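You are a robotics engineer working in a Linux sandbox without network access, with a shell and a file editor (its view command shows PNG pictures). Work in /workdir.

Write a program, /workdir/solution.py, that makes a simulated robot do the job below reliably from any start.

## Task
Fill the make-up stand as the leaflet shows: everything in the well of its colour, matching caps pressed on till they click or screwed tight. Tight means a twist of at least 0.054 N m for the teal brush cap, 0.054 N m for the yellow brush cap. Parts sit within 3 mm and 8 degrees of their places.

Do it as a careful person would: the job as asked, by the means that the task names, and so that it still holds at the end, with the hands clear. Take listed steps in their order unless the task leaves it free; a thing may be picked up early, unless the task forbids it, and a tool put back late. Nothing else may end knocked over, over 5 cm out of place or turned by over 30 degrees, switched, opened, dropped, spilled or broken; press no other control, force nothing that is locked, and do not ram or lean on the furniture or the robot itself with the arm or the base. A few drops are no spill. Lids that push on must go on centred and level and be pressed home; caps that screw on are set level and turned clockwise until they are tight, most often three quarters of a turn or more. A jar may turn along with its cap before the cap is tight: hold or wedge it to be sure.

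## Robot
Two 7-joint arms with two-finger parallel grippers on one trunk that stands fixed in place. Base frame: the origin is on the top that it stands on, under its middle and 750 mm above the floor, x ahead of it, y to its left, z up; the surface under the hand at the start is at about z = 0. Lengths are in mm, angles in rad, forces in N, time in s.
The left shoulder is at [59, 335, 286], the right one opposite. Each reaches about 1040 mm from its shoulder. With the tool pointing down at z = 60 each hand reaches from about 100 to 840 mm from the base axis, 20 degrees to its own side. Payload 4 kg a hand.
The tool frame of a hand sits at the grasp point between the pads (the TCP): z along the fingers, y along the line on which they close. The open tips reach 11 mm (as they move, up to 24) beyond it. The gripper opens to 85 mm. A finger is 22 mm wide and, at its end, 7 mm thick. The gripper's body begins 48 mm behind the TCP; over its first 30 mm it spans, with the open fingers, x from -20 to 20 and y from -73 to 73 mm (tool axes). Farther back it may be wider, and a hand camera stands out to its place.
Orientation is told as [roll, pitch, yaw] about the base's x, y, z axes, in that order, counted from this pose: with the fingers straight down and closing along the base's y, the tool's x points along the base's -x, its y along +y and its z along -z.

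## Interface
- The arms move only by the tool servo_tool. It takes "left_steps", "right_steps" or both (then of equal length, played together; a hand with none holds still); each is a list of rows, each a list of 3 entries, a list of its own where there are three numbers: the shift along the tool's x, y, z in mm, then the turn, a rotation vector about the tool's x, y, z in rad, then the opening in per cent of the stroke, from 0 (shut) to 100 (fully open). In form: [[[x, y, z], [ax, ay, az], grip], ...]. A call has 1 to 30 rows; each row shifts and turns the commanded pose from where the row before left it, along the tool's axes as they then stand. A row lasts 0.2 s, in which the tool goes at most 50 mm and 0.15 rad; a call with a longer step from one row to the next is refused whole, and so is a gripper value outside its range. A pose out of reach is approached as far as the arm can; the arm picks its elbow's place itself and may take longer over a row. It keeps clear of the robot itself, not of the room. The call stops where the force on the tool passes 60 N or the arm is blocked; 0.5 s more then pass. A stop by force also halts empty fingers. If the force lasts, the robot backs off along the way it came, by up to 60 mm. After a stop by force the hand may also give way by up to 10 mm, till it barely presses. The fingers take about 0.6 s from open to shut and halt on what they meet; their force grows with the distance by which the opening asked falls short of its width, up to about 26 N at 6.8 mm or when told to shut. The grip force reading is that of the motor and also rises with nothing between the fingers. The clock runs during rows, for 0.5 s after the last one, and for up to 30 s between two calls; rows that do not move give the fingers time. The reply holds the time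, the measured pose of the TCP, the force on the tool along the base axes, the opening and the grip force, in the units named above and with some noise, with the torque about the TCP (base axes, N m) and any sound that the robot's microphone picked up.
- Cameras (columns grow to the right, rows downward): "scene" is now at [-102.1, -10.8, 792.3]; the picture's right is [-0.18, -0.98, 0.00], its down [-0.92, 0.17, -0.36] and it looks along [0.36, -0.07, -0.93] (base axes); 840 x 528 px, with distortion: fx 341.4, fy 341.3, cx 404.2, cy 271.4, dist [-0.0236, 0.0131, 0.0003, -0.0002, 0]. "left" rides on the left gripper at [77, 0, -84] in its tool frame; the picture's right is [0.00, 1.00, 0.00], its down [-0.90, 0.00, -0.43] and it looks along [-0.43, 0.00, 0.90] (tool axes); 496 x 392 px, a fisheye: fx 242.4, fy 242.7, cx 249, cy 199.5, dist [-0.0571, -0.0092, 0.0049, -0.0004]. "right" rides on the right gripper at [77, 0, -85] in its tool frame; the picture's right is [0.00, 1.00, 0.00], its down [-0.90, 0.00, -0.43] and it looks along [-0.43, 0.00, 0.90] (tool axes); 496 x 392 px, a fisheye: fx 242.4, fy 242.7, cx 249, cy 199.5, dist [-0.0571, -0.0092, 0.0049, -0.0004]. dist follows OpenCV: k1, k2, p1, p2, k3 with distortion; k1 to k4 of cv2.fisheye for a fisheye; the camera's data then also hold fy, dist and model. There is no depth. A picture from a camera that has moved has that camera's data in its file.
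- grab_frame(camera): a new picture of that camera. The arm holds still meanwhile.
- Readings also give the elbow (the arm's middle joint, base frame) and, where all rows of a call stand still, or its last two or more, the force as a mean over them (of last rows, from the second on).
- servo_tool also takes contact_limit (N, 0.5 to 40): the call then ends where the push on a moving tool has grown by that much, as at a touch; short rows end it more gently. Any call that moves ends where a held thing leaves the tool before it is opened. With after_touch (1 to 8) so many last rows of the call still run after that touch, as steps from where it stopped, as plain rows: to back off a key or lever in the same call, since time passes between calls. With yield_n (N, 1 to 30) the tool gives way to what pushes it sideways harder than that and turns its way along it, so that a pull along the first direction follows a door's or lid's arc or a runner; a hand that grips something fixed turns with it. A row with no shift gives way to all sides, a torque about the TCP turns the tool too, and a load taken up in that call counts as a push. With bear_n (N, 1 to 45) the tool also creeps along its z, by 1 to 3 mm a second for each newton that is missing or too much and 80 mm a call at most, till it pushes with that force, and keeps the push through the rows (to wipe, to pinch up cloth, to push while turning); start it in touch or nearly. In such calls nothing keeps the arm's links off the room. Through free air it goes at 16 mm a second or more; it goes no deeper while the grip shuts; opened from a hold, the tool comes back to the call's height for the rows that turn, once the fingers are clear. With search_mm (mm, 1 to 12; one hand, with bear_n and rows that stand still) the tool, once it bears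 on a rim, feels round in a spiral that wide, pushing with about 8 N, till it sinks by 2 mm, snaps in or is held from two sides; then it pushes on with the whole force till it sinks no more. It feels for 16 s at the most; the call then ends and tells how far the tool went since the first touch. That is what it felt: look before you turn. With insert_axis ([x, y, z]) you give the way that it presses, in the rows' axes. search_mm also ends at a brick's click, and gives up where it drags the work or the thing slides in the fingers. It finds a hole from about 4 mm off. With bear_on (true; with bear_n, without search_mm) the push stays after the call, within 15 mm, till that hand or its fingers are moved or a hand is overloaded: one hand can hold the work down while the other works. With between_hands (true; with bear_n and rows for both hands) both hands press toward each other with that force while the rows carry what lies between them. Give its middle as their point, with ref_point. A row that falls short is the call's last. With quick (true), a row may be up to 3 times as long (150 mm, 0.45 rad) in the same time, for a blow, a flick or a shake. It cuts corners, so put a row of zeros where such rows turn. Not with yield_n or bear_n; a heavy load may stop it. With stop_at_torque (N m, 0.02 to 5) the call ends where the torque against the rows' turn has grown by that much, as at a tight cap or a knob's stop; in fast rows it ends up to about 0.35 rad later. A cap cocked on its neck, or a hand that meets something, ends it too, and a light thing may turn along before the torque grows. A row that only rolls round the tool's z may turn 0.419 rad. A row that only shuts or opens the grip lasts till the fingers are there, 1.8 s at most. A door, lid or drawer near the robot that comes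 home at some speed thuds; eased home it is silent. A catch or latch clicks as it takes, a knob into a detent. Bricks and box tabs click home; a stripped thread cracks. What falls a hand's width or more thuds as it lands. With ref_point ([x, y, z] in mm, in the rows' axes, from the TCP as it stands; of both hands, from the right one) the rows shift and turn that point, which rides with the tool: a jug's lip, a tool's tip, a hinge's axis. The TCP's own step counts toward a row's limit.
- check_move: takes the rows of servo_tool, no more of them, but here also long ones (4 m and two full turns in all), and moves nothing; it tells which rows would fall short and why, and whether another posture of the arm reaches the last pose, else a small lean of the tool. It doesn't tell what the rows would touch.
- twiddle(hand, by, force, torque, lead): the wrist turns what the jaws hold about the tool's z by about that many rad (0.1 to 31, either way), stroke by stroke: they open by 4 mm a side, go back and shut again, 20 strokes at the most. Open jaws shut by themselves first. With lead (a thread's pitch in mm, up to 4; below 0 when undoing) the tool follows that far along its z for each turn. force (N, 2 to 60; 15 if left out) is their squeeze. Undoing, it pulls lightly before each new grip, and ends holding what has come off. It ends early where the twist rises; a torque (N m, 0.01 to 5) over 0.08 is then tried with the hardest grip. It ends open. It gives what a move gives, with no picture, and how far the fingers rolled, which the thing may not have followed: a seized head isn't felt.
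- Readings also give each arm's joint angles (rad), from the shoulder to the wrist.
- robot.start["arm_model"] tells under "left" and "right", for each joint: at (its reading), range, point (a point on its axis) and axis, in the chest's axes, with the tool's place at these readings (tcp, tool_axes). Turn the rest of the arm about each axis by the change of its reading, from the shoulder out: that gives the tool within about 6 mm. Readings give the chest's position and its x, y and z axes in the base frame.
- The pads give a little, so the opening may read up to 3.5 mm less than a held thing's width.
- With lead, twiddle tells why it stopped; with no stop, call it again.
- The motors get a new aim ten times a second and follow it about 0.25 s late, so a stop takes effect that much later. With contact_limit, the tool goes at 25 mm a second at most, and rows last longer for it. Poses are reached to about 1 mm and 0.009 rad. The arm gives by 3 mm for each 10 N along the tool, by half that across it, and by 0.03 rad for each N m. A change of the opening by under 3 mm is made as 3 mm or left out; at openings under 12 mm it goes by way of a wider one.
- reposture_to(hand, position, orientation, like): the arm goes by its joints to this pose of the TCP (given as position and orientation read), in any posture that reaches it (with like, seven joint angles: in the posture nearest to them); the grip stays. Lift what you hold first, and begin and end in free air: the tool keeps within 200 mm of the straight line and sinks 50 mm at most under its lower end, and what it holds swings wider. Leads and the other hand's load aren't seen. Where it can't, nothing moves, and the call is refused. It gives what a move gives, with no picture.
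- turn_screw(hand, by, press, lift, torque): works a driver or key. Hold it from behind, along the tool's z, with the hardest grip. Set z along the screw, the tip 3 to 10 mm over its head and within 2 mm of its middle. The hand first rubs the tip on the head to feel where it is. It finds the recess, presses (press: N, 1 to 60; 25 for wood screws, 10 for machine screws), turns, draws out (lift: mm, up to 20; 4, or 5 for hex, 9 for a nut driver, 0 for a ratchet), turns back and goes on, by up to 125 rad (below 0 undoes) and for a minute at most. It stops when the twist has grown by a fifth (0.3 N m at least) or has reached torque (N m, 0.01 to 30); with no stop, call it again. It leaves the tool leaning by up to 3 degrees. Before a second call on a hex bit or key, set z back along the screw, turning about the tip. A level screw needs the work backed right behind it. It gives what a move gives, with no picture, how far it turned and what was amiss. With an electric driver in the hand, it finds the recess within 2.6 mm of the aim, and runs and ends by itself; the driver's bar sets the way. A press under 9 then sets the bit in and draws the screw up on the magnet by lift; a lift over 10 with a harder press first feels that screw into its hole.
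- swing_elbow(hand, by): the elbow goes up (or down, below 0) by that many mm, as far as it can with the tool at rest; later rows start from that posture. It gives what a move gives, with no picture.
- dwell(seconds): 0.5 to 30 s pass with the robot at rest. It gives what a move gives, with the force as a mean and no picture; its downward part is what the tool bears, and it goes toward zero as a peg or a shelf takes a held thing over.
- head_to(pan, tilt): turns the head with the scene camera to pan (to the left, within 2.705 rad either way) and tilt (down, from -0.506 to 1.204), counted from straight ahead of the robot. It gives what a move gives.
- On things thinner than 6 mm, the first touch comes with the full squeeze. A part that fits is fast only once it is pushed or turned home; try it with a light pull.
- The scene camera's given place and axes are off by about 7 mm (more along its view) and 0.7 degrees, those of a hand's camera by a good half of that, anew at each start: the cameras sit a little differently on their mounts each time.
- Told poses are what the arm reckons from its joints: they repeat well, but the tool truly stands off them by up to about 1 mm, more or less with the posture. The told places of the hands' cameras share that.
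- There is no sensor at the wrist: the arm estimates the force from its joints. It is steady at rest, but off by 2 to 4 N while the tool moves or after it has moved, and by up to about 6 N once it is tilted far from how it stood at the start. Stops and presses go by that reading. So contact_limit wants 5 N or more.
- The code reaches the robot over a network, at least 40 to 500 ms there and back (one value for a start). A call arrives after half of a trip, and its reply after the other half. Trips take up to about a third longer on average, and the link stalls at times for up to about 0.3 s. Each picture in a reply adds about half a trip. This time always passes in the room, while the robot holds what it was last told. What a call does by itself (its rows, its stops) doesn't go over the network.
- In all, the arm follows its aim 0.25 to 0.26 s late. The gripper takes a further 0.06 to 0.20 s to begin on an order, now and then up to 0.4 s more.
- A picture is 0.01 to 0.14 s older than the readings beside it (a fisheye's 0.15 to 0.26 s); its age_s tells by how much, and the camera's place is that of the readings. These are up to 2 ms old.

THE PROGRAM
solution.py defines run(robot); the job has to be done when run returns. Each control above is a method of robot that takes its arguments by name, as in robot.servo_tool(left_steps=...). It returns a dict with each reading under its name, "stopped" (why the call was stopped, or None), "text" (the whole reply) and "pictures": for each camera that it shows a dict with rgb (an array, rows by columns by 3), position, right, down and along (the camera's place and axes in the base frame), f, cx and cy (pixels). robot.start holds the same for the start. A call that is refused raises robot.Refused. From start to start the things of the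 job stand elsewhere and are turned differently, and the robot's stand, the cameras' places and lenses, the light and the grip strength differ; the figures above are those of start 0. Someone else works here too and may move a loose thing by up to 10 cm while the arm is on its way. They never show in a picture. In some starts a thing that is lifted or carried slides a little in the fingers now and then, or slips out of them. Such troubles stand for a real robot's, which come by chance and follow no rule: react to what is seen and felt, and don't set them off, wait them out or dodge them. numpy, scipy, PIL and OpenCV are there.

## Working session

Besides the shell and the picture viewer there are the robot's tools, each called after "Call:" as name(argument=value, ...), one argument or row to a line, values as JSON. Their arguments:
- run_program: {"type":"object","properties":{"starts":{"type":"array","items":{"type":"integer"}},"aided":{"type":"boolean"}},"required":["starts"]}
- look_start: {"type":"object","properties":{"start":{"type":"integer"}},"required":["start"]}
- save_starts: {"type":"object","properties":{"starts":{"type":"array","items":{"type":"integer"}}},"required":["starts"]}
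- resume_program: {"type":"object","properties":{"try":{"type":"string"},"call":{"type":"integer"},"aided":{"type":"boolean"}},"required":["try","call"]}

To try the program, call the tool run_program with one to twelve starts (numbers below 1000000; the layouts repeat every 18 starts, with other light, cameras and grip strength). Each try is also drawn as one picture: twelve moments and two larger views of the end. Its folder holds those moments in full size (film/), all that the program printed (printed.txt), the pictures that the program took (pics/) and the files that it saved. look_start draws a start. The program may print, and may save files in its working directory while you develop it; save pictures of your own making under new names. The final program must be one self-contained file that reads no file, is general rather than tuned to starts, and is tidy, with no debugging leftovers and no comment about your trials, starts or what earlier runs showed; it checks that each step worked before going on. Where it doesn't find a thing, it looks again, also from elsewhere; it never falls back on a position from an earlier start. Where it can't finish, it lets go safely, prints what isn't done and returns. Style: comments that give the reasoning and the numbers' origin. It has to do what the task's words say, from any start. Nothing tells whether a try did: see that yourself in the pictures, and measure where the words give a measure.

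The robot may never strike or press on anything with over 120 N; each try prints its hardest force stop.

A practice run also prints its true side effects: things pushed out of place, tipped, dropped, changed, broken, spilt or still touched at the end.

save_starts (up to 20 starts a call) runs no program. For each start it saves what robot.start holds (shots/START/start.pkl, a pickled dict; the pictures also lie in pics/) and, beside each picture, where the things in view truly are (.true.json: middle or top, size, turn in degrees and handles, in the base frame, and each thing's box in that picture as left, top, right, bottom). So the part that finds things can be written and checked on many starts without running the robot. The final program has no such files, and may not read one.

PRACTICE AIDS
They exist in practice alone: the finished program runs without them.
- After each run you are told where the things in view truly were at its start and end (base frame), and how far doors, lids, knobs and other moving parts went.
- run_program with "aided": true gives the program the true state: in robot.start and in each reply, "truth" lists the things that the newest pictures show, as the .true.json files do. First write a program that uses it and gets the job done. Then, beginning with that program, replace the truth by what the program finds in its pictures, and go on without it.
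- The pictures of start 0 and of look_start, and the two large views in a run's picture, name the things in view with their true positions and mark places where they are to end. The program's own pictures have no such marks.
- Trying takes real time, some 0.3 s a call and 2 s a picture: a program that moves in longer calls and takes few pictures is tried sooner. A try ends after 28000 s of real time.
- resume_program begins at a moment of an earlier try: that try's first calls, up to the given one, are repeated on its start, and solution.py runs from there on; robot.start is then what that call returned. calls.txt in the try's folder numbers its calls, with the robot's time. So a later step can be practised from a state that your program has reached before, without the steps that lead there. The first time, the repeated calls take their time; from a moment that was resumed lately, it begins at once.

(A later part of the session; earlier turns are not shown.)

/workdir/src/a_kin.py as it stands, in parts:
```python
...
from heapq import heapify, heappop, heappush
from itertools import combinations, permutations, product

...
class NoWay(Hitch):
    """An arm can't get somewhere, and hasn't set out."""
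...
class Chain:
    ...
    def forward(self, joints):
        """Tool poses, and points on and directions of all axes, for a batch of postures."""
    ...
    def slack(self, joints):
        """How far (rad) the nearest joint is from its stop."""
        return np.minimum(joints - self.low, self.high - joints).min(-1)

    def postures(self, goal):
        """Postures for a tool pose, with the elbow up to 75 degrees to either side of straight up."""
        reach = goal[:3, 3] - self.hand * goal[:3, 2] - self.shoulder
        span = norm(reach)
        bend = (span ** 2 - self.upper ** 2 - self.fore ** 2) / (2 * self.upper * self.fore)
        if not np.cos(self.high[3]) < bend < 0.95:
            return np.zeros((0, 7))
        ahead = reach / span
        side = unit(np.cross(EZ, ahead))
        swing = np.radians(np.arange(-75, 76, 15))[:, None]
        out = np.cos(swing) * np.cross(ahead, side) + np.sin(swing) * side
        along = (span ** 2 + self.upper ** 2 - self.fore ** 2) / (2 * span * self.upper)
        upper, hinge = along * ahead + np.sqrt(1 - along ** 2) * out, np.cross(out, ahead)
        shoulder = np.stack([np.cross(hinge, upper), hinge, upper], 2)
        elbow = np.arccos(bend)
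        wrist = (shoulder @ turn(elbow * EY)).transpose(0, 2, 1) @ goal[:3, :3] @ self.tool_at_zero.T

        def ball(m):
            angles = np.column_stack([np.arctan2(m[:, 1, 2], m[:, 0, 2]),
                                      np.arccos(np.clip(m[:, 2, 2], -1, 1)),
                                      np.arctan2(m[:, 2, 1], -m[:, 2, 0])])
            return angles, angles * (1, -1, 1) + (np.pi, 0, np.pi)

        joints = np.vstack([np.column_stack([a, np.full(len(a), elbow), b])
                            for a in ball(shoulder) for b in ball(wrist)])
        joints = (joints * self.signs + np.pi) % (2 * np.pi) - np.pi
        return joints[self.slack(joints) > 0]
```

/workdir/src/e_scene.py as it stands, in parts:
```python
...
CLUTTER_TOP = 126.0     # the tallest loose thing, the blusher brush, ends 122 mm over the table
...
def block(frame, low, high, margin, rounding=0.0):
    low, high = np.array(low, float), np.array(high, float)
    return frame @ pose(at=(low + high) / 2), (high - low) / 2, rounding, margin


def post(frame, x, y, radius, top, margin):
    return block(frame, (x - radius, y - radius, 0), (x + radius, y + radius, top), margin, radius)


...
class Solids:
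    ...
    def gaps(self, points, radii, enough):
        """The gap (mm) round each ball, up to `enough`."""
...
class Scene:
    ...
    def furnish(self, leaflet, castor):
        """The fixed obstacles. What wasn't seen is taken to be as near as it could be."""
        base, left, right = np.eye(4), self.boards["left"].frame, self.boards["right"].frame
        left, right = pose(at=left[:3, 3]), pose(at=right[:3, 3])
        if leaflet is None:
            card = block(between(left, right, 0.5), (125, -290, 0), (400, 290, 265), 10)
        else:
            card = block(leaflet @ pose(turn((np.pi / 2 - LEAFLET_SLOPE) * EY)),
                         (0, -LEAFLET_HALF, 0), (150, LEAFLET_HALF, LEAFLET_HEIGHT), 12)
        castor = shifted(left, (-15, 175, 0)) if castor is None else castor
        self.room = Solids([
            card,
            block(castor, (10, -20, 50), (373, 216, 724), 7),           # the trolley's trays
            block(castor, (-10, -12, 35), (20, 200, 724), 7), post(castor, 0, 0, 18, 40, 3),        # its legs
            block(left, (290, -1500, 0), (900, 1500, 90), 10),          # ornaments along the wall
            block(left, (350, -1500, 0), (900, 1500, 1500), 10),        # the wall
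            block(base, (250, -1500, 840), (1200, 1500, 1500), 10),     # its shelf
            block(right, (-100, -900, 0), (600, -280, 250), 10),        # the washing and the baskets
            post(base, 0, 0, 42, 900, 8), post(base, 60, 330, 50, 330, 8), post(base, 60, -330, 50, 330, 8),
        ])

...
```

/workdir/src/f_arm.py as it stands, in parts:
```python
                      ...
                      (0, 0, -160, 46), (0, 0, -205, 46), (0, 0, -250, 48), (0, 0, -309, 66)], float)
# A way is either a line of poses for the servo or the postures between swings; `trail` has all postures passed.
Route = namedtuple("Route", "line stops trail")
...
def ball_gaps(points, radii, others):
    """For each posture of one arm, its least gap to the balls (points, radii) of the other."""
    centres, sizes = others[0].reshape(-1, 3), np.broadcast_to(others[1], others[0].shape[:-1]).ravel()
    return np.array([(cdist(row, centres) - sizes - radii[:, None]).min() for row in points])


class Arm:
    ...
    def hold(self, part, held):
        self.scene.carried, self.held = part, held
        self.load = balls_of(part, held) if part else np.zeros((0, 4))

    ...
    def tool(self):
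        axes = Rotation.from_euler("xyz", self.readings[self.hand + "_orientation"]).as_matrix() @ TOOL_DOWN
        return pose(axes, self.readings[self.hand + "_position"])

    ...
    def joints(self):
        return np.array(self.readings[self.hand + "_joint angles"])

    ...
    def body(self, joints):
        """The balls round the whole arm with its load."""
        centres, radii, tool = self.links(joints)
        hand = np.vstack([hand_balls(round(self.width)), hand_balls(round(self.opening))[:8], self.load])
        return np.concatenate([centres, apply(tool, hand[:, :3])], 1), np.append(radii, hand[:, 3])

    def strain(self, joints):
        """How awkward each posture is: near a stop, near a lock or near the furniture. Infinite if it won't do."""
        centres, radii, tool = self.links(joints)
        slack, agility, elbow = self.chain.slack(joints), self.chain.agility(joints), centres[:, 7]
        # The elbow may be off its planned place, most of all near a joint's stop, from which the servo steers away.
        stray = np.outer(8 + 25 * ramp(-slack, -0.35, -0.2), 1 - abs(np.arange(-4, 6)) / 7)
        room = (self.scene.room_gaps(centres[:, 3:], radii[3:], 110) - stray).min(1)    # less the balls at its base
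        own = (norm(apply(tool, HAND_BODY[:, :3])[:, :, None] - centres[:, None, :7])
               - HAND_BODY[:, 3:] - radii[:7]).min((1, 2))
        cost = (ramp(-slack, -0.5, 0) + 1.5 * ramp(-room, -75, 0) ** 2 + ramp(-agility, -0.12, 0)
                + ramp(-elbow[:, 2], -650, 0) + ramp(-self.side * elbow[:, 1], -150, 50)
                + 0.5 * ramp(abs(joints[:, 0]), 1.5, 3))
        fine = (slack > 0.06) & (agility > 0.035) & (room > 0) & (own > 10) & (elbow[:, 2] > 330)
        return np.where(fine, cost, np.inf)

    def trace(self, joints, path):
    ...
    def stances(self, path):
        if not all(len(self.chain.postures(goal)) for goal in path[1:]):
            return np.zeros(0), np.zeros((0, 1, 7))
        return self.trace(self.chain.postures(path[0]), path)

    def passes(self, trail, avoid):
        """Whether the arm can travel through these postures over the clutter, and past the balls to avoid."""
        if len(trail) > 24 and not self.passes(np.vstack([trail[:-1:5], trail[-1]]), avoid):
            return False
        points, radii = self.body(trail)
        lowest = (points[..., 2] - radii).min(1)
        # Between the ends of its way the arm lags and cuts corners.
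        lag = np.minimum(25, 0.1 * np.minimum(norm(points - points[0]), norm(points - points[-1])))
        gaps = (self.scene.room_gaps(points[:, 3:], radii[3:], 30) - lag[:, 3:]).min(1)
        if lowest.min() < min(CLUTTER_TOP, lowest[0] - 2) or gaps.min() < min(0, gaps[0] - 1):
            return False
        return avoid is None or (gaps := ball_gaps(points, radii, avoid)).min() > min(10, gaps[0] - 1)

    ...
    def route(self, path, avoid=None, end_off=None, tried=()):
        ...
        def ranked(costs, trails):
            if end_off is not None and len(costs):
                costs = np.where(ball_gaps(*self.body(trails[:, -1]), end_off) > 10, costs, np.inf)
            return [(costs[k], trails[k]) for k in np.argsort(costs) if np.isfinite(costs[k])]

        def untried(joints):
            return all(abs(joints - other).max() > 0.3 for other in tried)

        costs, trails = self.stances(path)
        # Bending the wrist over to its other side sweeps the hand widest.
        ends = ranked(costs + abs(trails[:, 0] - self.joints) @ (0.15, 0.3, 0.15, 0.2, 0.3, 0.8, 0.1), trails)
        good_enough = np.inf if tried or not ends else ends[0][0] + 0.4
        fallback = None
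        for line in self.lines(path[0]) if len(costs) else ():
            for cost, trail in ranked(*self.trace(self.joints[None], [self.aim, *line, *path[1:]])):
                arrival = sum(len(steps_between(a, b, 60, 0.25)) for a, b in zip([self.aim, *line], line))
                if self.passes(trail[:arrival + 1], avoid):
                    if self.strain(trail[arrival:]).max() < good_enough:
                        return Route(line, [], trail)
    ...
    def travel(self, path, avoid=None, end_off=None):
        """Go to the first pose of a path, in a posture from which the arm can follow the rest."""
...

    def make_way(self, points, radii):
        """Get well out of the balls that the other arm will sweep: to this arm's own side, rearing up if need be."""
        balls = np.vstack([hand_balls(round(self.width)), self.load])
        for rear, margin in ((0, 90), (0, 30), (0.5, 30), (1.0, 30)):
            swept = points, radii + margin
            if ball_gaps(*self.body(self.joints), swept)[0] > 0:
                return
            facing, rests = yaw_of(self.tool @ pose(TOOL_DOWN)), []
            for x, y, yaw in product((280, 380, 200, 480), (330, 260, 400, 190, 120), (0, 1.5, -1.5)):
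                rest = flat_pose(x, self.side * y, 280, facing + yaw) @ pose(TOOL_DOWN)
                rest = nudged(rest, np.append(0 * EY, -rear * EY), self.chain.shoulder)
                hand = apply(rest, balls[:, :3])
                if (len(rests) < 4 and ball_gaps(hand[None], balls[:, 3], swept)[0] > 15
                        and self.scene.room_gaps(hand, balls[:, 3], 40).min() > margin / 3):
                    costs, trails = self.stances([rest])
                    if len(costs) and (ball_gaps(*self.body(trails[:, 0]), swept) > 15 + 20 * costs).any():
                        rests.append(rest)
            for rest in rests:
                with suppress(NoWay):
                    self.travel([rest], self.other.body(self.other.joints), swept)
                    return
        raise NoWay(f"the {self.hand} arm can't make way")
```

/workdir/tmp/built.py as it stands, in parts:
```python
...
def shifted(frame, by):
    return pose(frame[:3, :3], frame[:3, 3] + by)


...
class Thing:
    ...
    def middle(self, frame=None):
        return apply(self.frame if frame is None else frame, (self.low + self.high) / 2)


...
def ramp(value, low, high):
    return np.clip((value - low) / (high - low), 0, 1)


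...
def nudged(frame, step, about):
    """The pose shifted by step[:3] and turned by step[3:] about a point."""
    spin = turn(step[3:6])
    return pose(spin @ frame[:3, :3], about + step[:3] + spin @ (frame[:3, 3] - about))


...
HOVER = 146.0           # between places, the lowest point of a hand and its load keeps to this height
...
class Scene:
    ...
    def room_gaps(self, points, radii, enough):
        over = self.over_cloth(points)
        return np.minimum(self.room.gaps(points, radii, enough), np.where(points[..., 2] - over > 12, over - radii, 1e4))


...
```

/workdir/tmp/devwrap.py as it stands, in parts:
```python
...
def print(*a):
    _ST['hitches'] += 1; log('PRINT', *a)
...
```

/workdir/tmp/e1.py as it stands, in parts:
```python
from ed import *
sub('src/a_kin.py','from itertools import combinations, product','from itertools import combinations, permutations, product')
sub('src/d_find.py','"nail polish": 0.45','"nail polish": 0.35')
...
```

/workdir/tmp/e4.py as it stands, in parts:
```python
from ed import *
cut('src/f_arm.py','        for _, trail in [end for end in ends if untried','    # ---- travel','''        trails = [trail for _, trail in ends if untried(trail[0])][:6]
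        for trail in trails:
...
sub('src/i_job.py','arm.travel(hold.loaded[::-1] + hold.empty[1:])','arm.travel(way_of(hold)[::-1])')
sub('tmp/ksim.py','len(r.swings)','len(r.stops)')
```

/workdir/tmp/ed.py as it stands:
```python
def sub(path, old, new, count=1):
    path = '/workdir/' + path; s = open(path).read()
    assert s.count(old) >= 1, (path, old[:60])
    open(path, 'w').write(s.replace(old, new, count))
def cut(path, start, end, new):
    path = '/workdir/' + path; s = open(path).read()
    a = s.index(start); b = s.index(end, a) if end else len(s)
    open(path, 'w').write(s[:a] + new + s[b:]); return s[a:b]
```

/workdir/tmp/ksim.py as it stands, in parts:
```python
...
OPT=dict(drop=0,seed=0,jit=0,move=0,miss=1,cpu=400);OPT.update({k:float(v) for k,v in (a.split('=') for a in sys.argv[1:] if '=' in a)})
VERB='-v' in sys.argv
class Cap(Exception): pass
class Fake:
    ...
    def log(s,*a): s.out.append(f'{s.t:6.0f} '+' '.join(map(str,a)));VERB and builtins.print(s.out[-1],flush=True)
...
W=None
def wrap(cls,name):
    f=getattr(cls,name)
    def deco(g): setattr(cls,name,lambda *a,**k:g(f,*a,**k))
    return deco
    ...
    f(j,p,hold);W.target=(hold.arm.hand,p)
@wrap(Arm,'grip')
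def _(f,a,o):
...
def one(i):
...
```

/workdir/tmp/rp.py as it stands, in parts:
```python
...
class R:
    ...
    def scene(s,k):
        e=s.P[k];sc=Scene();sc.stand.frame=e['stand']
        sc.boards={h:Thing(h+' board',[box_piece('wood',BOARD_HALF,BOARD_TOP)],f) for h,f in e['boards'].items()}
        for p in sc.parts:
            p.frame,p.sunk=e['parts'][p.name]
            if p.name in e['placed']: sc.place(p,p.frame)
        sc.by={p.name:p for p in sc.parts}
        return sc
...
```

```bash
cd /workdir/tmp; cat > e5.py <<'EOF'
from ed import *
sub('src/e_scene.py','''            post(base, 0, 0, 42, 900, 8), post(base, 60, 330, 50, 330, 8), post(base, 60, -330, 50, 330, 8),
''','''            block(base, (-1000, -42, 0), (42, 42, 1500), 8, 42),        # the trunk: no arm may reach round behind it
            block(base, (-1000, -100, 740), (-50, 100, 1500), 8),       # the head
            post(base, 60, 330, 50, 330, 8), post(base, 60, -330, 50, 330, 8),      # the arms' feet
''')
sub('src/a_kin.py','''        return joints[self.slack(joints) > 0]
''','''        # A ball joint reaches each attitude in two ways; the more twisted one only leads to the stops.
        return joints[(self.slack(joints) > 0) & (abs(joints[:, [0, 4]]).max(1) < 2.2)]
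''')
sub('src/f_arm.py','''                + ramp(-elbow[:, 2], -650, 0) + ramp(-self.side * elbow[:, 1], -150, 50)
                + 0.5 * ramp(abs(joints[:, 0]), 1.5, 3))
        fine = (slack > 0.06) & (agility > 0.035) & (room > 0) & (own > 10) & (elbow[:, 2] > 330)
''','''                + ramp(-elbow[:, 2], -650, 0) + ramp(-self.side * elbow[:, 1], -150, 50)
                + 0.5 * ramp(abs(joints[:, 0]), 1.5, 3))
        fine = ((slack > 0.06) & (agility > 0.035) & (room > 0) & (own > 10) & (elbow[:, 2] > 330)
                & (tool[:, 2, 2] < -0.2) & (tool[:, 2, 3] < 580))
''')
sub('src/f_arm.py','''        if lowest.min() < min(CLUTTER_TOP, lowest[0] - 2) or gaps.min() < min(0, gaps[0] - 1):
''','''        fingers = points[:, 13]     # they stay in the part of the room that has been seen
        if (lowest.min() < min(CLUTTER_TOP, lowest[0] - 2) or gaps.min() < min(0, gaps[0] - 1)
                or fingers[:, 2].max() > 680 or fingers[:, 0].min() < 20):
''')
EOF
python3 e5.py; time python3 ksim.py -v 5 | cut -c1-170 | tail -60
```

```text
    15    swing left [380. 330. 280.] [ 1.3  0.4  1.7  1.9 -0.4  1.3 -2.6]
    20    swing right [260.4  39.1 180. ] [ 0.7  0.5 -0.5  1.8  0.3  1.   1.8]
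    57    swing left [235.  63. 180.] [ 1.   0.2  0.   2.1 -0.   0.8  1.7]
    74    swing left [260.8 289.7 220. ] [ 0.1 -0.1 -0.1  2.3 -0.   1.  -2. ]
    86 PLAN 6.5s yellow nail polish [301.  429.6  13.9] [0.3 1.  0. ] right (114, 1) 0.4 -> [ 345. -259.   22.] [0. 1. 0.]
    86 PRINT nail polish: the left arm can't make way
    86 PLAN 6.2s yellow nail polish [301.  429.6  13.9] [0.3 1.  0. ] right (114, 1) 0.4 -> [ 345. -259.   22.] [0. 1. 0.]
    86 PRINT nail polish: the left arm can't make way
    86 PLAN 5.3s yellow nail polish [301.  429.6  13.9] [0.3 1.  0. ] right (114, 1) 0.4 -> [ 345. -259.   22.] [0. 1. 0.]
    86 PRINT nail polish: the left arm can't make way
    86 PLAN 6.0s yellow nail polish [301.  429.6  13.9] [0.3 1.  0. ] right (114, 1) 0.4 -> [ 345. -259.   22.] [0. 1. 0.]
    86 PRINT nail polish: the left arm can't make way
    86 PLAN 0.4s teal nail polish [303.9 315.9  32.5] [-0. -0.  1.] left (0, 0) 0.6
    95    swing left [304.1 314.5 174.7] [-1.9 -0.4 -1.6  2.3 -0.5  0.9  2. ]
   117    swing left [270.9 116.4 198.1] [ 0.8  0.1 -0.   2.1  0.   0.9  0.8]
   131 PLAN 7.1s yellow nail polish [301.  429.6  13.9] [0.3 1.  0. ] right (114, 1) 0.4 -> [ 345. -259.   22.] [0. 1. 0.]
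   139    swing right [330.3 -17.4 349. ] [1.7 0.1 0.6 1.7 0.3 1.1 1.9]
   145    swing right [288.8 389.5 173.5] [ 1.   1.  -0.7  1.   0.8  1.   2.8]
   183 PLAN 0.3s yellow nail polish [ 345. -234.   22.] [0. 1. 0.] right (45, 0) 0.4
   210    swing right [ 306.3 -120.6  173.2] [ 0.7  0.9 -0.5  1.5  0.5  1.8 -1.5]
   216    swing right [267.5  18.1 193.9] [ 1.2  0.9 -0.1  1.1  0.3  1.9 -2.9]
   230 PLAN 0.2s teal brush cap [  76.8 -204.1   10. ] [ 1.  -0.1 -0. ] right (45, 1) 0.2
   236    swing right [ 127.2 -208.5  171. ] [ 1.   0.5  0.9  2.3 -0.5  1.4 -2.9]
   273    swing right [116.6 124.3 218.1] [ 1.2  0.5  0.3  1.9 -1.   1.2  0.6]
   283    swing right [270.9 117.8 175.6] [ 1.1  0.6 -0.1  1.5  0.   1.  -2.8]
   355 PLAN 1.8s yellow brush cap [ 247.  -290.8   18. ] [-0.9 -0.5 -0. ] right (114, 1) 0.0 -> [ 345.  -273.    18.5] [ 0.  1. -0.]
   388 PLAN 0.2s yellow brush cap [ 345.  -266.    18.3] [ 0.  1. -0.] right (55, 0) 0.2
   494 PLAN 1.3s pink lipstick [152.9 209.1  43.4] [-0. -0.  1.] left (24, 1) 0.2
   527 PLAN 0.9s red lipstick [223.5 320.4  43.6] [ 0. -0.  1.] left (24, 1) 0.2
   532    swing left [246.2 323.4 174.4] [ 0.6  0.3  0.8  2.2 -0.2  1.2  0.2]
   561 PLAN 9.1s purple lipstick [211.3 439.4   8.8] [-0.1  1.  -0. ] right (114, 1) 2.3 -> [ 345.  -284.    17.5] [0. 1. 0.]
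   561 PRINT lipstick: the left arm can't make way
   561 PLAN 8.1s purple lipstick [211.3 439.4   8.8] [-0.1  1.  -0. ] right (114, 1) 2.3 -> [ 345.  -284.    17.5] [0. 1. 0.]
   561 PRINT lipstick: the left arm can't make way
   561 PLAN 7.3s purple lipstick [211.3 439.4   8.8] [-0.1  1.  -0. ] right (114, 1) 2.3 -> [ 345.  -284.    17.5] [0. 1. 0.]
   561 PRINT lipstick: the left arm can't make way
   561 PLAN 7.5s purple lipstick [211.3 439.4   8.8] [-0.1  1.  -0. ] right (114, 1) 2.3 -> [ 345.  -284.    17.5] [0. 1. 0.]
   561 PRINT lipstick: the left arm can't make way
   561 PLAN 0.5s orange lipstick [173.4 384.5  43.3] [-0. -0.  1.] left (35, 1) 0.2
   581    swing right [ 480. -400.  280.] [-0.9  0.5 -1.1  1.6  0.5  1.3  1.8]
   587    swing left [212.1 -20.3 194. ] [ 1.   0.8 -0.3  1.3  0.2  1.7 -0.1]
   601 PLAN 10.9s purple lipstick [211.3 439.4   8.8] [-0.1  1.  -0. ] right (114, 1) 1.8 -> [ 345.  -284.    17.5] [0. 1. 0.]
   646 PLAN 20.2s purple lipstick [ 345.  -248.    17.5] [0. 1. 0.] right (45, 0) 0.2 -> [300. -75.   0.] [0. 0. 1.]
   652    swing right [ 345.  -216.7  171.4] [ 0.3  0.8 -0.8  1.8  0.8  1.6  0. ]
   682 PLAN 0.2s purple lipstick [300. -75.  36.] [0. 0. 1.] right (0, 0) 0.2
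   712 PLAN 0.4s red lipstick cap [ 125.  -152.7    9.6] [-1. -0. -0.] right (35, 1) 1.8
   718    swing right [ 191.2 -211.9  202.3] [-0.4 -0.  -1.9  2.4  0.5  1.  -1.1]
   723    swing right [ 235.7 -182.7  289.6] [-0.  -0.1 -1.9  2.5  0.9  1.2 -2.1]
   728    swing right [  79.9 -153.4  169.4] [-0.4 -0.5 -2.8  2.4  0.6  1.1 -2.8]
   753    swing right [ 181.6 -133.6  246.1] [-0.4  0.1 -2.3  2.4  0.8  1.2 -1.6]
   759    swing right [230.6  92.7 183.2] [ 0.5  1.  -1.   1.2  0.3  1.5 -1.2]
   771 PLAN 0.3s pink lipstick cap [ 176.9 -263.4   29.5] [0. 0. 1.] right (24, 1) 0.1
   801 PLAN 0.4s purple lipstick cap [ 272.7 -145.1   29.4] [-0. -0.  1.] right (12, 1) 0.3
   828 PLAN 0.1s orange lipstick cap [ 250.1 -219.8   29.5] [ 0. -0.  1.] right (12, 1) 0.1
   856 PLAN 0.3s blue blusher brush [336.2 259.6  64.5] [0. 0. 1.] left (35, 0) 0.0
   868    swing left [346.4 228.9 173.4] [ 1.   0.6  0.5  1.8  0.1  1.3 -2.5]
== 5 ok t=917 cpu=114 route=5 swings=23 calls=206 pics=99 plan=102 moves=25 hitch=8
real	1m54.857s
user	1m53.821s
sys	0m1.004s
```

```bash
cd /workdir/tmp; cat > w9.py <<'EOF'
from ksim import *
import ksim
@wrap(Arm,'route')
def _(f,a,path,avoid=None,end_off=None,tried=()):
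    r=f(a,path,avoid,end_off,tried)
    if ksim.W.t>80:
        c,t=a.stances(path);print('ROUTE',a.hand,path[0][:3,3],'z',path[0][:3,2],'stances',len(c),r and (len(r.line),[s for s in r.stops]), 'other',a.other.tool[:3,3])
    return r
@wrap(Arm,'make_way')
def _(f,a,P,R):
    try: f(a,P,R)
    except NoWay:
        pickle.dump((P,R,a.joints,a.other.joints),open('mw.pkl','wb'))
        print('swept y>200: z max',(P[...,2]+R)[P[...,1]>200].max(),'x',P[...,0][P[...,1]>200].min(),P[...,0][P[...,1]>200].max())
        for row in P[::3]: print(row[7],row[-1],row[13])
        raise Cap()
print(one(5))
EOF
python3 w9.py | cut -c1-220 | tail -40
```

```text
ROUTE right [288.8 389.5 173.5] z [ 0.1  0.4 -0.9] stances 8 (0, [array([ 2.5, -0.9,  1. ,  2.3,  0.7,  1.5,  1.1]), array([1.8, 0.1, 0.7, 1.7, 0.3, 1.1, 1.9]), array([ 1. ,  1. , -0.6,  1. ,  0.7,  0.9,  2.8])]) other [
swept y>200: z max 594.2170144454826 x 172.64529189448203 330.2946923248752
[ 319.9 -518.9  557.5] [ 247.2 -249.4  288. ] [ 261.6 -206.7  204.8]
[ 291.  -519.6  582. ] [ 249.6 -241.9  307.3] [ 266.8 -197.7  225.5]
[ 261.7 -516.4  604.6] [ 251.6 -233.   325.9] [ 271.6 -187.4  245.4]
[ 232.6 -509.   625.2] [ 253.3 -222.5  343.3] [ 276.  -175.8  264.2]
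[ 204.2 -497.7  643.7] [ 255.1 -210.3  359.4] [ 280.3 -162.6  281.7]
[ 177.1 -482.6  660. ] [ 257.  -196.3  373.9] [ 284.6 -147.9  297.5]
[ 151.8 -463.9  674. ] [ 259.6 -180.7  386.5] [ 289.2 -131.7  311.3]
[ 128.7 -441.9  685.5] [ 262.9 -163.5  397. ] [ 294.4 -114.1  322.7]
[ 108.3 -417.   694.6] [ 267.3 -144.8  405. ] [300.4 -95.2 331.5]
[  91.1 -389.5  701.2] [ 273.1 -124.8  410.4] [307.4 -75.2 337.4]
[  77.2 -360.   705.1] [ 280.5 -103.8  412.8] [315.6 -54.4 340.1]
[  67.  -329.   706.5] [289.7 -82.2 412.2] [325.2 -33.1 339.5]
[  60.7 -296.9  705.2] [300.8 -60.3 408.2] [336.4 -11.7 335.3]
[  58.9 -281.6  703.7] [303.2 -41.2 410.9] [338.1   7.9 338. ]
[  58.2 -258.5  700.4] [305.8 -11.5 412.3] [339.   38.2 339. ]
[  59.7 -235.6  695.7] [307.2  19.  410.5] [338.   69.  336.4]
[  63.3 -213.   689.8] [307.7  50.  405.6] [335.5 100.  330.3]
[  69.1 -190.9  682.7] [307.3  81.  397.7] [331.6 130.7 321. ]
[  77.  -169.7  674.3] [306.3 111.5 387. ] [326.6 160.7 308.8]
[  86.8 -149.4  664.8] [304.9 141.3 374.1] [320.7 189.8 294.4]
[  98.4 -130.3  654. ] [303.1 170.1 359.4] [314.1 217.7 278.3]
[ 111.8 -112.6  642.2] [301.3 197.6 343.3] [307.2 244.2 261.2]
[126.8 -96.4 629.2] [299.7 223.7 326.6] [300.2 269.3 243.7]
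[143.2 -81.9 615.1] [298.6 248.2 309.7] [293.6 293.  226.5]
[160.9 -69.3 600.1] [298.3 271.2 293.3] [287.8 315.3 210.2]
[179.6 -58.6 584. ] [299.5 292.5 277.7] [283.4 336.2 195.3]
[199.1 -49.9 567.1] [302.4 312.2 263.3] [280.8 355.9 182.2]
[219.3 -43.3 549.2] [307.6 330.2 250.4] [280.8 374.3 171.1]
[239.9 -39.  530.5] [315.6 346.4 239.1] [284.  391.5 162.1]
[252.8 -27.8 505.9] [319.  351.4 181.3] [285.8 396.8 105.3]
[257.2  -0.6 457.7] [323.8 367.  104.5] [290.5 412.4  28.5]
[258.  -45.4 524.1] [323.8 332.  194.6] [290.5 377.4 118.6]
== 5 FAIL ['te-np', 'ye-np', 'te-bc', 'ye-bc', 'pi-l', 're-l', 'pu-l', 'or-l', 'pi-lc', 're-lc', 'pu-lc', 'or-lc', 'bl-bb'] t=86 cpu=7 route=1 swings=4 calls=15 pics=14 plan=5 moves=1
    86 CAPPED
```

```bash
cd /workdir/tmp; cat > e6.py <<'EOF'
from ed import *
sub('src/a_kin.py','''"""Postures for a tool pose, with the elbow up to 75 degrees to either side of straight up."""''','''"""Postures for a tool pose, with the elbow anywhere well above the shoulder."""''')
sub('src/a_kin.py','''        swing = np.radians(np.arange(-75, 76, 15))[:, None]
        out = np.cos(swing) * np.cross(ahead, side) + np.sin(swing) * side
        along = (span ** 2 + self.upper ** 2 - self.fore ** 2) / (2 * span * self.upper)
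        upper, hinge = along * ahead + np.sqrt(1 - along ** 2) * out, np.cross(out, ahead)
        shoulder = np.stack([np.cross(hinge, upper), hinge, upper], 2)
''','''        swivel = np.radians(np.arange(0, 360, 12))[:, None]
        out = np.cos(swivel) * np.cross(ahead, side) + np.sin(swivel) * side
        along = (span ** 2 + self.upper ** 2 - self.fore ** 2) / (2 * span * self.upper)
        upper, hinge = along * ahead + np.sqrt(1 - along ** 2) * out, np.cross(out, ahead)
        shoulder = np.stack([np.cross(hinge, upper), hinge, upper], 2)[upper[:, 2] > 0.25]
''')
cut('src/f_arm.py','    def make_way(self',None,'''    def make_way(self, points, radii):
        """Get well out of the balls that the other arm will sweep: to this arm's own side, rearing up if need be."""
        for margin in (90, 30):
            swept = points, radii + margin
            if ball_gaps(*self.body(self.joints), swept)[0] > 0:
                return
            centres, sizes = self.body(RESTS)
            tools = self.chain.forward(RESTS)[0]
            room = np.minimum(self.scene.room_gaps(centres, sizes, 60), centres[..., 2] - sizes - HOVER)[:, 13:].min(1)
            costs = (self.strain(RESTS) + abs(RESTS - self.joints) @ EFFORT + 3 * tools[:, 2, 2] - room / 60
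                     + abs(tools[:, 1, 3] - self.chain.shoulder[1]) / 200)
            rests = (k for k in np.argsort(costs) if costs[k] < np.inf and room[k] > 15
                     and ball_gaps(centres[k:k + 1], sizes, swept)[0] > 25)
            for k in islice(rests, 0, 12, 3):
                with suppress(NoWay):
                    self.travel([tools[k]], self.other.body(self.other.joints), swept)
                    return
        raise NoWay(f"the {self.hand} arm can't make way")
''')
sub('src/f_arm.py','''# A way is either''','''# What a rad of each joint costs on a way. Bending the wrist over to its other side sweeps the hand widest.
EFFORT = (0.15, 0.3, 0.15, 0.2, 0.3, 0.8, 0.1)
# Plain postures in which an arm may wait, with the hand pointing down or raised forward.
RESTS = np.array([(pan, lean, 0, elbow, 0, np.pi - lean - elbow - tilt, roll) for pan, lean, elbow, tilt, roll in product(
    np.linspace(-1.2, 1.2, 9), (0.4, 0.15, -0.2, -0.5, -0.8), (1.6, 1.9, 2.2), (0, 0.5, 1), (-2.2, -1.1, 0, 1.1, 2.2))])
# A way is either''')
sub('src/f_arm.py','''        # Bending the wrist over to its other side sweeps the hand widest.
        ends = ranked(costs + abs(trails[:, 0] - self.joints) @ (0.15, 0.3, 0.15, 0.2, 0.3, 0.8, 0.1), trails)''','''        ends = ranked(costs + abs(trails[:, 0] - self.joints) @ EFFORT, trails)''')
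sub('src/a_kin.py','combinations, permutations','combinations, islice, permutations')
EOF
python3 e6.py; time python3 ksim.py 5 15 9 7 | cut -c1-170 | tail -60
```

```text
== 5 ok t=897 cpu=46 route=4 calls=211 swings=20 pics=99 plan=34 moves=17
== 15 ok t=938 cpu=34 route=3 calls=224 pics=102 swings=18 plan=22 moves=18
== 9 ok t=836 cpu=23 route=4 calls=192 pics=93 plan=11 moves=15 swings=23
== 7 ok t=885 cpu=36 route=3 swings=17 calls=206 pics=96 plan=25 moves=16
real	1m23.615s
user	2m18.838s
sys	0m0.641s
```

```bash
cd /workdir/tmp; python3 - <<'EOF'
from ed import *
sub('tmp/ksim.py',"""@wrap(Arm,'grip')""","""@wrap(Job,'take')
def _(f,j,p,hold):
    f(j,p,hold);a=hold.arm;a.hold(p,nudged(a.held,OPT['jit']*W.rng.normal(size=6)*(.6,0,.6,0,.012,0),p.middle(a.held)))
    if W.rng.random()<OPT['drop']:
        d=-a.tool[2,:3]*(1,0,1)*W.rng.uniform(2,11);a.hold(p,shifted(a.held,d));VERB and W.log('SLIDE',d)
@wrap(Arm,'grip')""")
EOF
time python3 ksim.py jit=1 move=0.08 drop=0.08 seed=1 > k1.txt; cut -c1-170 k1.txt
```

```text
Still running in the background as job /tmp/bash_jobs.1000/3d225e81ae2a (pid 5930).
```

```bash
cd /workdir; grep -n "SLID" runs/020_start*/log.txt runs/017_start*/log.txt | cut -c1-170; cat tmp/rp.py; cat tmp/w5.py
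```

```text
runs/020_start4/log.txt:700: 1681.7 inhand purple lipstick cap SLID [-3.3  0.   6.2] 0deg true [0.6 0.5 1.2]
runs/020_start4/log.txt:705: 1687.7 inhand purple lipstick cap SLID [-3.5  0.   6.6] 0deg true [ 1.2 -0.1  1.4]
runs/020_start4/log.txt:745: 1751.0 inhand purple lipstick cap SLID [-1.1  0.   3.8] 4deg true [ 0.3 -0.8  1. ]
runs/020_start4/log.txt:748: 1755.3 inhand purple lipstick cap SLID [-0.4  0.   5.5] 0deg true [-0.  -0.1  1.6]
runs/020_start4/log.txt:755: 1778.2 inhand purple lipstick cap SLID [-1.9  0.   6.7] 0deg true [ 0.1 -0.4  0.7]
runs/020_start6/log.txt:573: 1130.1 inhand red lipstick cap SLID [0.3 0.  1. ] 4deg true [ 0.3 -0.3 -1. ]
runs/020_start7/log.txt:271:  624.0 inhand pink lipstick SLID [ 3.7  0.  26.2] 8deg true [-3.   0.6 37.7]
runs/020_start7/log.txt:276:  628.0 inhand pink lipstick SLID [ 3.7  0.  25.7] 8deg true [-2.8  0.4 37.9]
runs/020_start7/log.txt:447:  903.9 inhand purple lipstick cap SLID [-3.6  0.   1.8] 0deg true [-0.7  0.1 -2.9]
runs/020_start7/log.txt:452:  907.6 inhand purple lipstick cap SLID [-3.6  0.   1.8] 0deg true [-1.   0.1 -2.5]
runs/020_start7/log.txt:457:  911.9 inhand purple lipstick cap SLID [-3.6  0.   1.8] 0deg true [-1.4  0.4 -2.7]
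runs/020_start7/log.txt:493:  971.4 inhand purple lipstick cap SLID [-3.1  0.   1.6] 0deg true [-0.5  0.5 -1.9]
runs/020_start7/log.txt:496:  975.3 inhand purple lipstick cap SLID [-3.6  0.   1.8] 0deg true [-0.8 -0.2 -2.5]
runs/020_start7/log.txt:499:  979.1 inhand purple lipstick cap SLID [-5.8  0.   3. ] 0deg true [-1.9 -0.5 -2.9]
runs/020_start7/log.txt:502:  982.9 inhand purple lipstick cap SLID [-4.5  0.   2.3] 0deg true [-0.6  0.9 -3.1]
runs/020_start7/log.txt:507:  995.6 inhand purple lipstick cap SLID [-3.6  0.   1.8] 0deg true [-0.5 -0.1 -1.9]
runs/020_start9/log.txt:304:  784.6 inhand yellow brush cap SLID [0.4 0.  6.5] 0deg true [1.3 0.1 5.7]
runs/020_start9/log.txt:308:  790.0 inhand yellow brush cap SLID [-0.2  0.   7.5] 0deg true [1.1 0.5 5.7]
runs/020_start9/log.txt:313:  796.5 inhand yellow brush cap SLID [1.  0.  5.9] 0deg true [1.1 0.6 5.1]
runs/020_start9/log.txt:382: 1022.9 inhand red lipstick SLID [-1.6  0.   7.8] 8deg true [ 0.4 -0.1  2.1]
runs/017_start1/log.txt:379:  839.1 inhand pink lipstick cap SLID [-4.   0.   8.7] 3deg true [ 1.1  0.1 -2.1]
runs/017_start7/log.txt:221:  366.8 inhand yellow nail polish SLID [6.9 0.  5.5] 6deg true [17.1  0.3 17.6]
runs/017_start7/log.txt:224:  373.7 inhand yellow nail polish SLID [6.9 0.  5.5] 6deg true [17.1 -0.1 17.6]
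runs/017_start7/log.txt:228:  377.9 inhand yellow nail polish SLID [8.1 0.  5.2] 3deg true [17.   0.  18.1]
runs/017_start7/log.txt:261:  435.7 inhand yellow nail polish SLID [8.8 0.  4.4] 3deg true [18.1 -0.6 18. ]
runs/017_start7/log.txt:268:  447.8 inhand yellow nail polish SLID [9.4 0.  3.6] 3deg true [18.1  0.  18.7]
runs/017_start7/log.txt:275:  459.9 inhand yellow nail polish SLID [10.   0.   2.8] 3deg true [18.1 -0.5 17.7]
runs/017_start7/log.txt:282:  471.9 inhand yellow nail polish SLID [10.   0.   2.8] 3deg true [17.8 -0.5 18.3]
runs/017_start8/log.txt:536: 1044.7 inhand blue blusher brush SLID [ 4.   0.  -3.2] 0deg true [0.6 0.2 0.8]
runs/017_start8/log.txt:540: 1050.7 inhand blue blusher brush SLID [ 3.4  0.  -2.4] 0deg true [ 0.  -0.5  0.5]
runs/017_start8/log.txt:544: 1054.2 inhand blue blusher brush SLID [ 4.   0.  -3.2] 0deg true [ 0.3 -0.4  0.4]
"""replay helper: R('014_start10'); r.view(k), r.scene(k), r.show([k..])"""
import sys, os, pickle, glob
os.environ['OMP_NUM_THREADS']='1'
sys.path.insert(0,'/workdir/src')
from i_job import *
from PIL import Image
np.set_printoptions(precision=2, suppress=True, linewidth=200)
def grid(ims,n):
    h=max(i.shape[0] for i in ims);w=max(i.shape[1] for i in ims)
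    ims=[np.pad(i,((0,h-i.shape[0]),(0,w-i.shape[1]),(0,0))) for i in ims]
    ims=ims+[ims[0]*0]*(-len(ims)%n)
    return np.vstack([np.hstack(ims[i:i+n]) for i in range(0,len(ims),n)])
class FakeArm:
    def __init__(s,e,h): s.hand=h; s.tool=e['tool'][h]; s.width=e['width'][h]; s.mount=e['mount'][h]; s.aim=s.tool
class R:
    def __init__(s,name):
        s.dir='/workdir/runs/'+name; s.P=pickle.load(open(s.dir+'/pics.pkl','rb')); s.name=name
        s.files=sorted((f for f in glob.glob(s.dir+'/pics/*.png') if not os.path.basename(f).startswith('000_')),key=lambda f:int(os.path.basename(f).split('_')[0]))
    def at(s,t): return int(np.argmin([abs(p['t']-t) for p in s.P]))
    def truth(s,k):
        T={}
        for p in s.P[:k+1]: T.update({t['name']:t for t in p['truth'] or []})
        return T
    def arm(s,k): return FakeArm(s.P[k],s.P[k]['cam'])
    def view(s,k):
        e=s.P[k];p=dict(e['p']);p['rgb']=np.array(Image.open(s.files[k]).convert('RGB'))
        v=View(p,e['mount'].get(e['cam'],np.eye(4)),0.5)
        v.usable=v.open_to(None,[make_hand(e['tool'][h],e['width'][h]) for h in HANDS]); return v
    def scene(s,k):
        e=s.P[k];sc=Scene();sc.stand.frame=e['stand']
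        sc.boards={h:Thing(h+' board',[box_piece('wood',BOARD_HALF,BOARD_TOP)],f) for h,f in e['boards'].items()}
        for p in sc.parts:
            p.frame,p.sunk=e['parts'][p.name]
            if p.name in e['placed']: sc.place(p,p.frame)
        sc.by={p.name:p for p in sc.parts}
        return sc
    def draw(s,k,zoom=1,over=True):
        v=s.view(k);sc=s.scene(k);e=s.P[k]
        im=cv2.resize(np.clip(v.rgb*190,0,255).astype(np.uint8)[:,:,::-1],None,fx=zoom,fy=zoom,interpolation=cv2.INTER_CUBIC)
        things=[(p,p.frame) for p in sc.others()]+[(b,b.frame) for b in (sc.stand,*sc.boards.values()) if b.frame is not None]
        if e['held'] is not None: things.append((sc.by[e['part']],e['tool'][e['cam']]@e['held']))
        for p,f in things if over else ():
            for _,rim,_ in v.rims(p,f):
                q=np.rint(((v.project(rim)+.5)*zoom-.5)*16).astype(np.int32)
                cv2.polylines(im,[q],True,(0,255,0),1,cv2.LINE_AA,4)
        cv2.putText(im,f"{k} t={e['t']:.0f}",(4,14),0,.5,(255,255,255),1)
        return im
    def show(s,ks,n=3,zoom=1,over=True): cv2.imwrite('/workdir/tmp/o.png',grid([s.draw(k,zoom,over) for k in ks],min(n,len(ks))))
def crop(v,p,frame,size=100,px=200,paint=True):
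    c=v.project(p.middle(frame));k=px/(size*v.scale(p.middle(frame)))
    M=np.array([[k,0,px/2-k*c[0]],[0,k,px/2-k*c[1]]])
    im=cv2.warpAffine(np.clip(v.rgb*190,0,255).astype(np.uint8)[:,:,::-1].copy(),M,(px,px),flags=cv2.INTER_CUBIC)
    pm=cv2.warpAffine((np.dstack([v.paints['black'],v.paints[p.colour],v.paints['gold' if p.kind in('lipstick','blusher brush') else 'hole']])*255*(.3+.7*v.usable[...,None])).astype(np.uint8),M,(px,px))
    for _,rim,_ in v.rims(p,frame):
        q=np.rint((v.project(rim)*k+M[:,2])*16).astype(np.int32)
        cv2.polylines(pm if paint else im,[q],True,(255,255,255),1,cv2.LINE_AA,4)
    return np.vstack([im,pm]) if paint else im
if __name__=='__main__':
    r=R(sys.argv[1]);a=[x for x in sys.argv[2:] if x[0]!='-'];z=2 if '-z' in sys.argv else 1
    r.show([r.at(float(x[1:])) if x[0]=='t' else int(x) for x in a],3 if z==1 else 2,z,'-n' not in sys.argv)
from rp import *
import multiprocessing as mp,time
cv2.setNumThreads(1)
OPT=dict(a=0.5,keep=0.8,pd=0.006,pt=0.6,inw=0.5,pad=8);OPT.update({k:float(v) for k,v in (a.split('=') for a in sys.argv[1:] if '=' in a)})
def follow(part, gripped, down, tool, view):
    ends = sorted(np.degrees(np.arctan2(d[0], d[2])) for d in (down, -tool[2, :3]))
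    ways = np.radians(np.linspace(ends[0] - OPT['pad'], ends[1] + OPT['pad'], 3 + int((ends[1] - ends[0]) / 12)))
    way, far, angle = np.array(list(product(ways, np.arange(-1.5, 30, 0.5), np.radians((-16, -8, -4, 0, 4, 8, 16))))).T
    shifts = far[:, None] * np.column_stack([np.sin(way), 0 * way, np.cos(way)])
    middle, total, count = part.middle(gripped), 0, 0
    for paint, points, _, normals in view.outline(part, tool @ gripped, view.usable):
        moved = apply(tool, (apply(inverse(tool), points) - middle) @ turn(np.outer(angle, -EY)) + (middle + shifts)[:, None])
        px = view.project(moved) - OPT['inw'] * normals
        inside, outside = (sample(view.paints[paint], px + s * normals) for s in (-2.5, 2.5))
        pr = view.project; view.project = lambda p: px
        total = total + (view.sharpness(moved, normals) * (OPT['a'] + (1 - OPT['a']) * (inside - outside))).sum(1); count += len(points)
        del view.project
    total = total * (1 - OPT['pd'] * far - OPT['pt'] * abs(angle))
    best = np.argmax(total);ratio = total[(far < 1.6) & (angle == 0)].max() / total[best]
    return gripped if ratio > OPT['keep'] else nudged(gripped, np.append(shifts[best], angle[best] * EY), middle), ratio
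def err(p,h,t):
    d=inverse(t)@h;e=apply(d,(0,0,0));return np.array([e[0] if abs(e[0])>abs(e[1]) else e[1],e[2],np.degrees(apart(h,t)[1]),(p.middle(h)-p.middle(t))@unit(p.middle(t)-CAMERA)])
Rs={}
def one(i):
    d=DATA[i];r=Rs.get(d['run']) or R(d['run']);Rs.clear();Rs[d['run']]=r;rng=np.random.default_rng(i);out=[]
    p=Part(*d['name'].split(' ',1));true=shifted(d['g'],d['off']*(1,0,1))
    for k in d['ks']:
        v=r.view(k);tool=r.arm(k).tool;t0=time.time()
        h,ratio=follow(p,d['g'],d['down'],tool,v);dt=time.time()-t0
        s=rng.uniform(3,10);a=np.radians(rng.uniform(-6,6))*(rng.random()<.4)
        if k==d['ks'][0] and i%2: s=rng.uniform(14,25);a=np.radians(rng.uniform(-20,20))
        g=nudged(d['g'],np.append(-s*unit((d['down'] if rng.random()<.6 else -tool[2,:3])*(1,0,1)),a*EY),p.middle(true))
        h2,ratio2=follow(p,g,d['down'],tool,v)
        out.append((i,k,d['name'],h is d['g'],ratio,err(p,h,true),s,np.degrees(a),h2 is g,ratio2,err(p,h2,true),norm(p.middle(h2)-p.middle(g)),dt))
    return out
DATA=pickle.load(open('inhand2.pkl','rb'))
if __name__=='__main__':
    with mp.Pool(2) as P: O=[o for x in P.map(one,range(len(DATA)),8) for o in x]
    for i,k,nm,same,ra,e,s,a,same2,ra2,e2,est,dt in O:
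        if not same: print('FALSE',i,k,nm,f'{ra:.2f}',e)
    B=[o for o in O if ((abs(o[10][:3])>(3.5,7,7)).any() if o[6]<12 else o[11]<10)];print('bad',len(B),'of',len(O))
    for i,k,nm,same,ra,e,s,a,same2,ra2,e2,est,dt in B if '-v' in sys.argv else ():
        print('BAD',i,k,nm,f's {s:.0f} a {a:.0f} est {est:.0f} {ra2:.2f}',e2)
    for kind in STEPS:
        E=np.array([o[10] for o in O if o[2].endswith(kind) and o[6]<12]);print(kind,len(E),'med',np.median(abs(E),0),'p90',np.percentile(abs(E),90,axis=0),'depth bias',np.median(E[:,3]).round(1))
    print(np.mean([o[-1] for o in O]))
```

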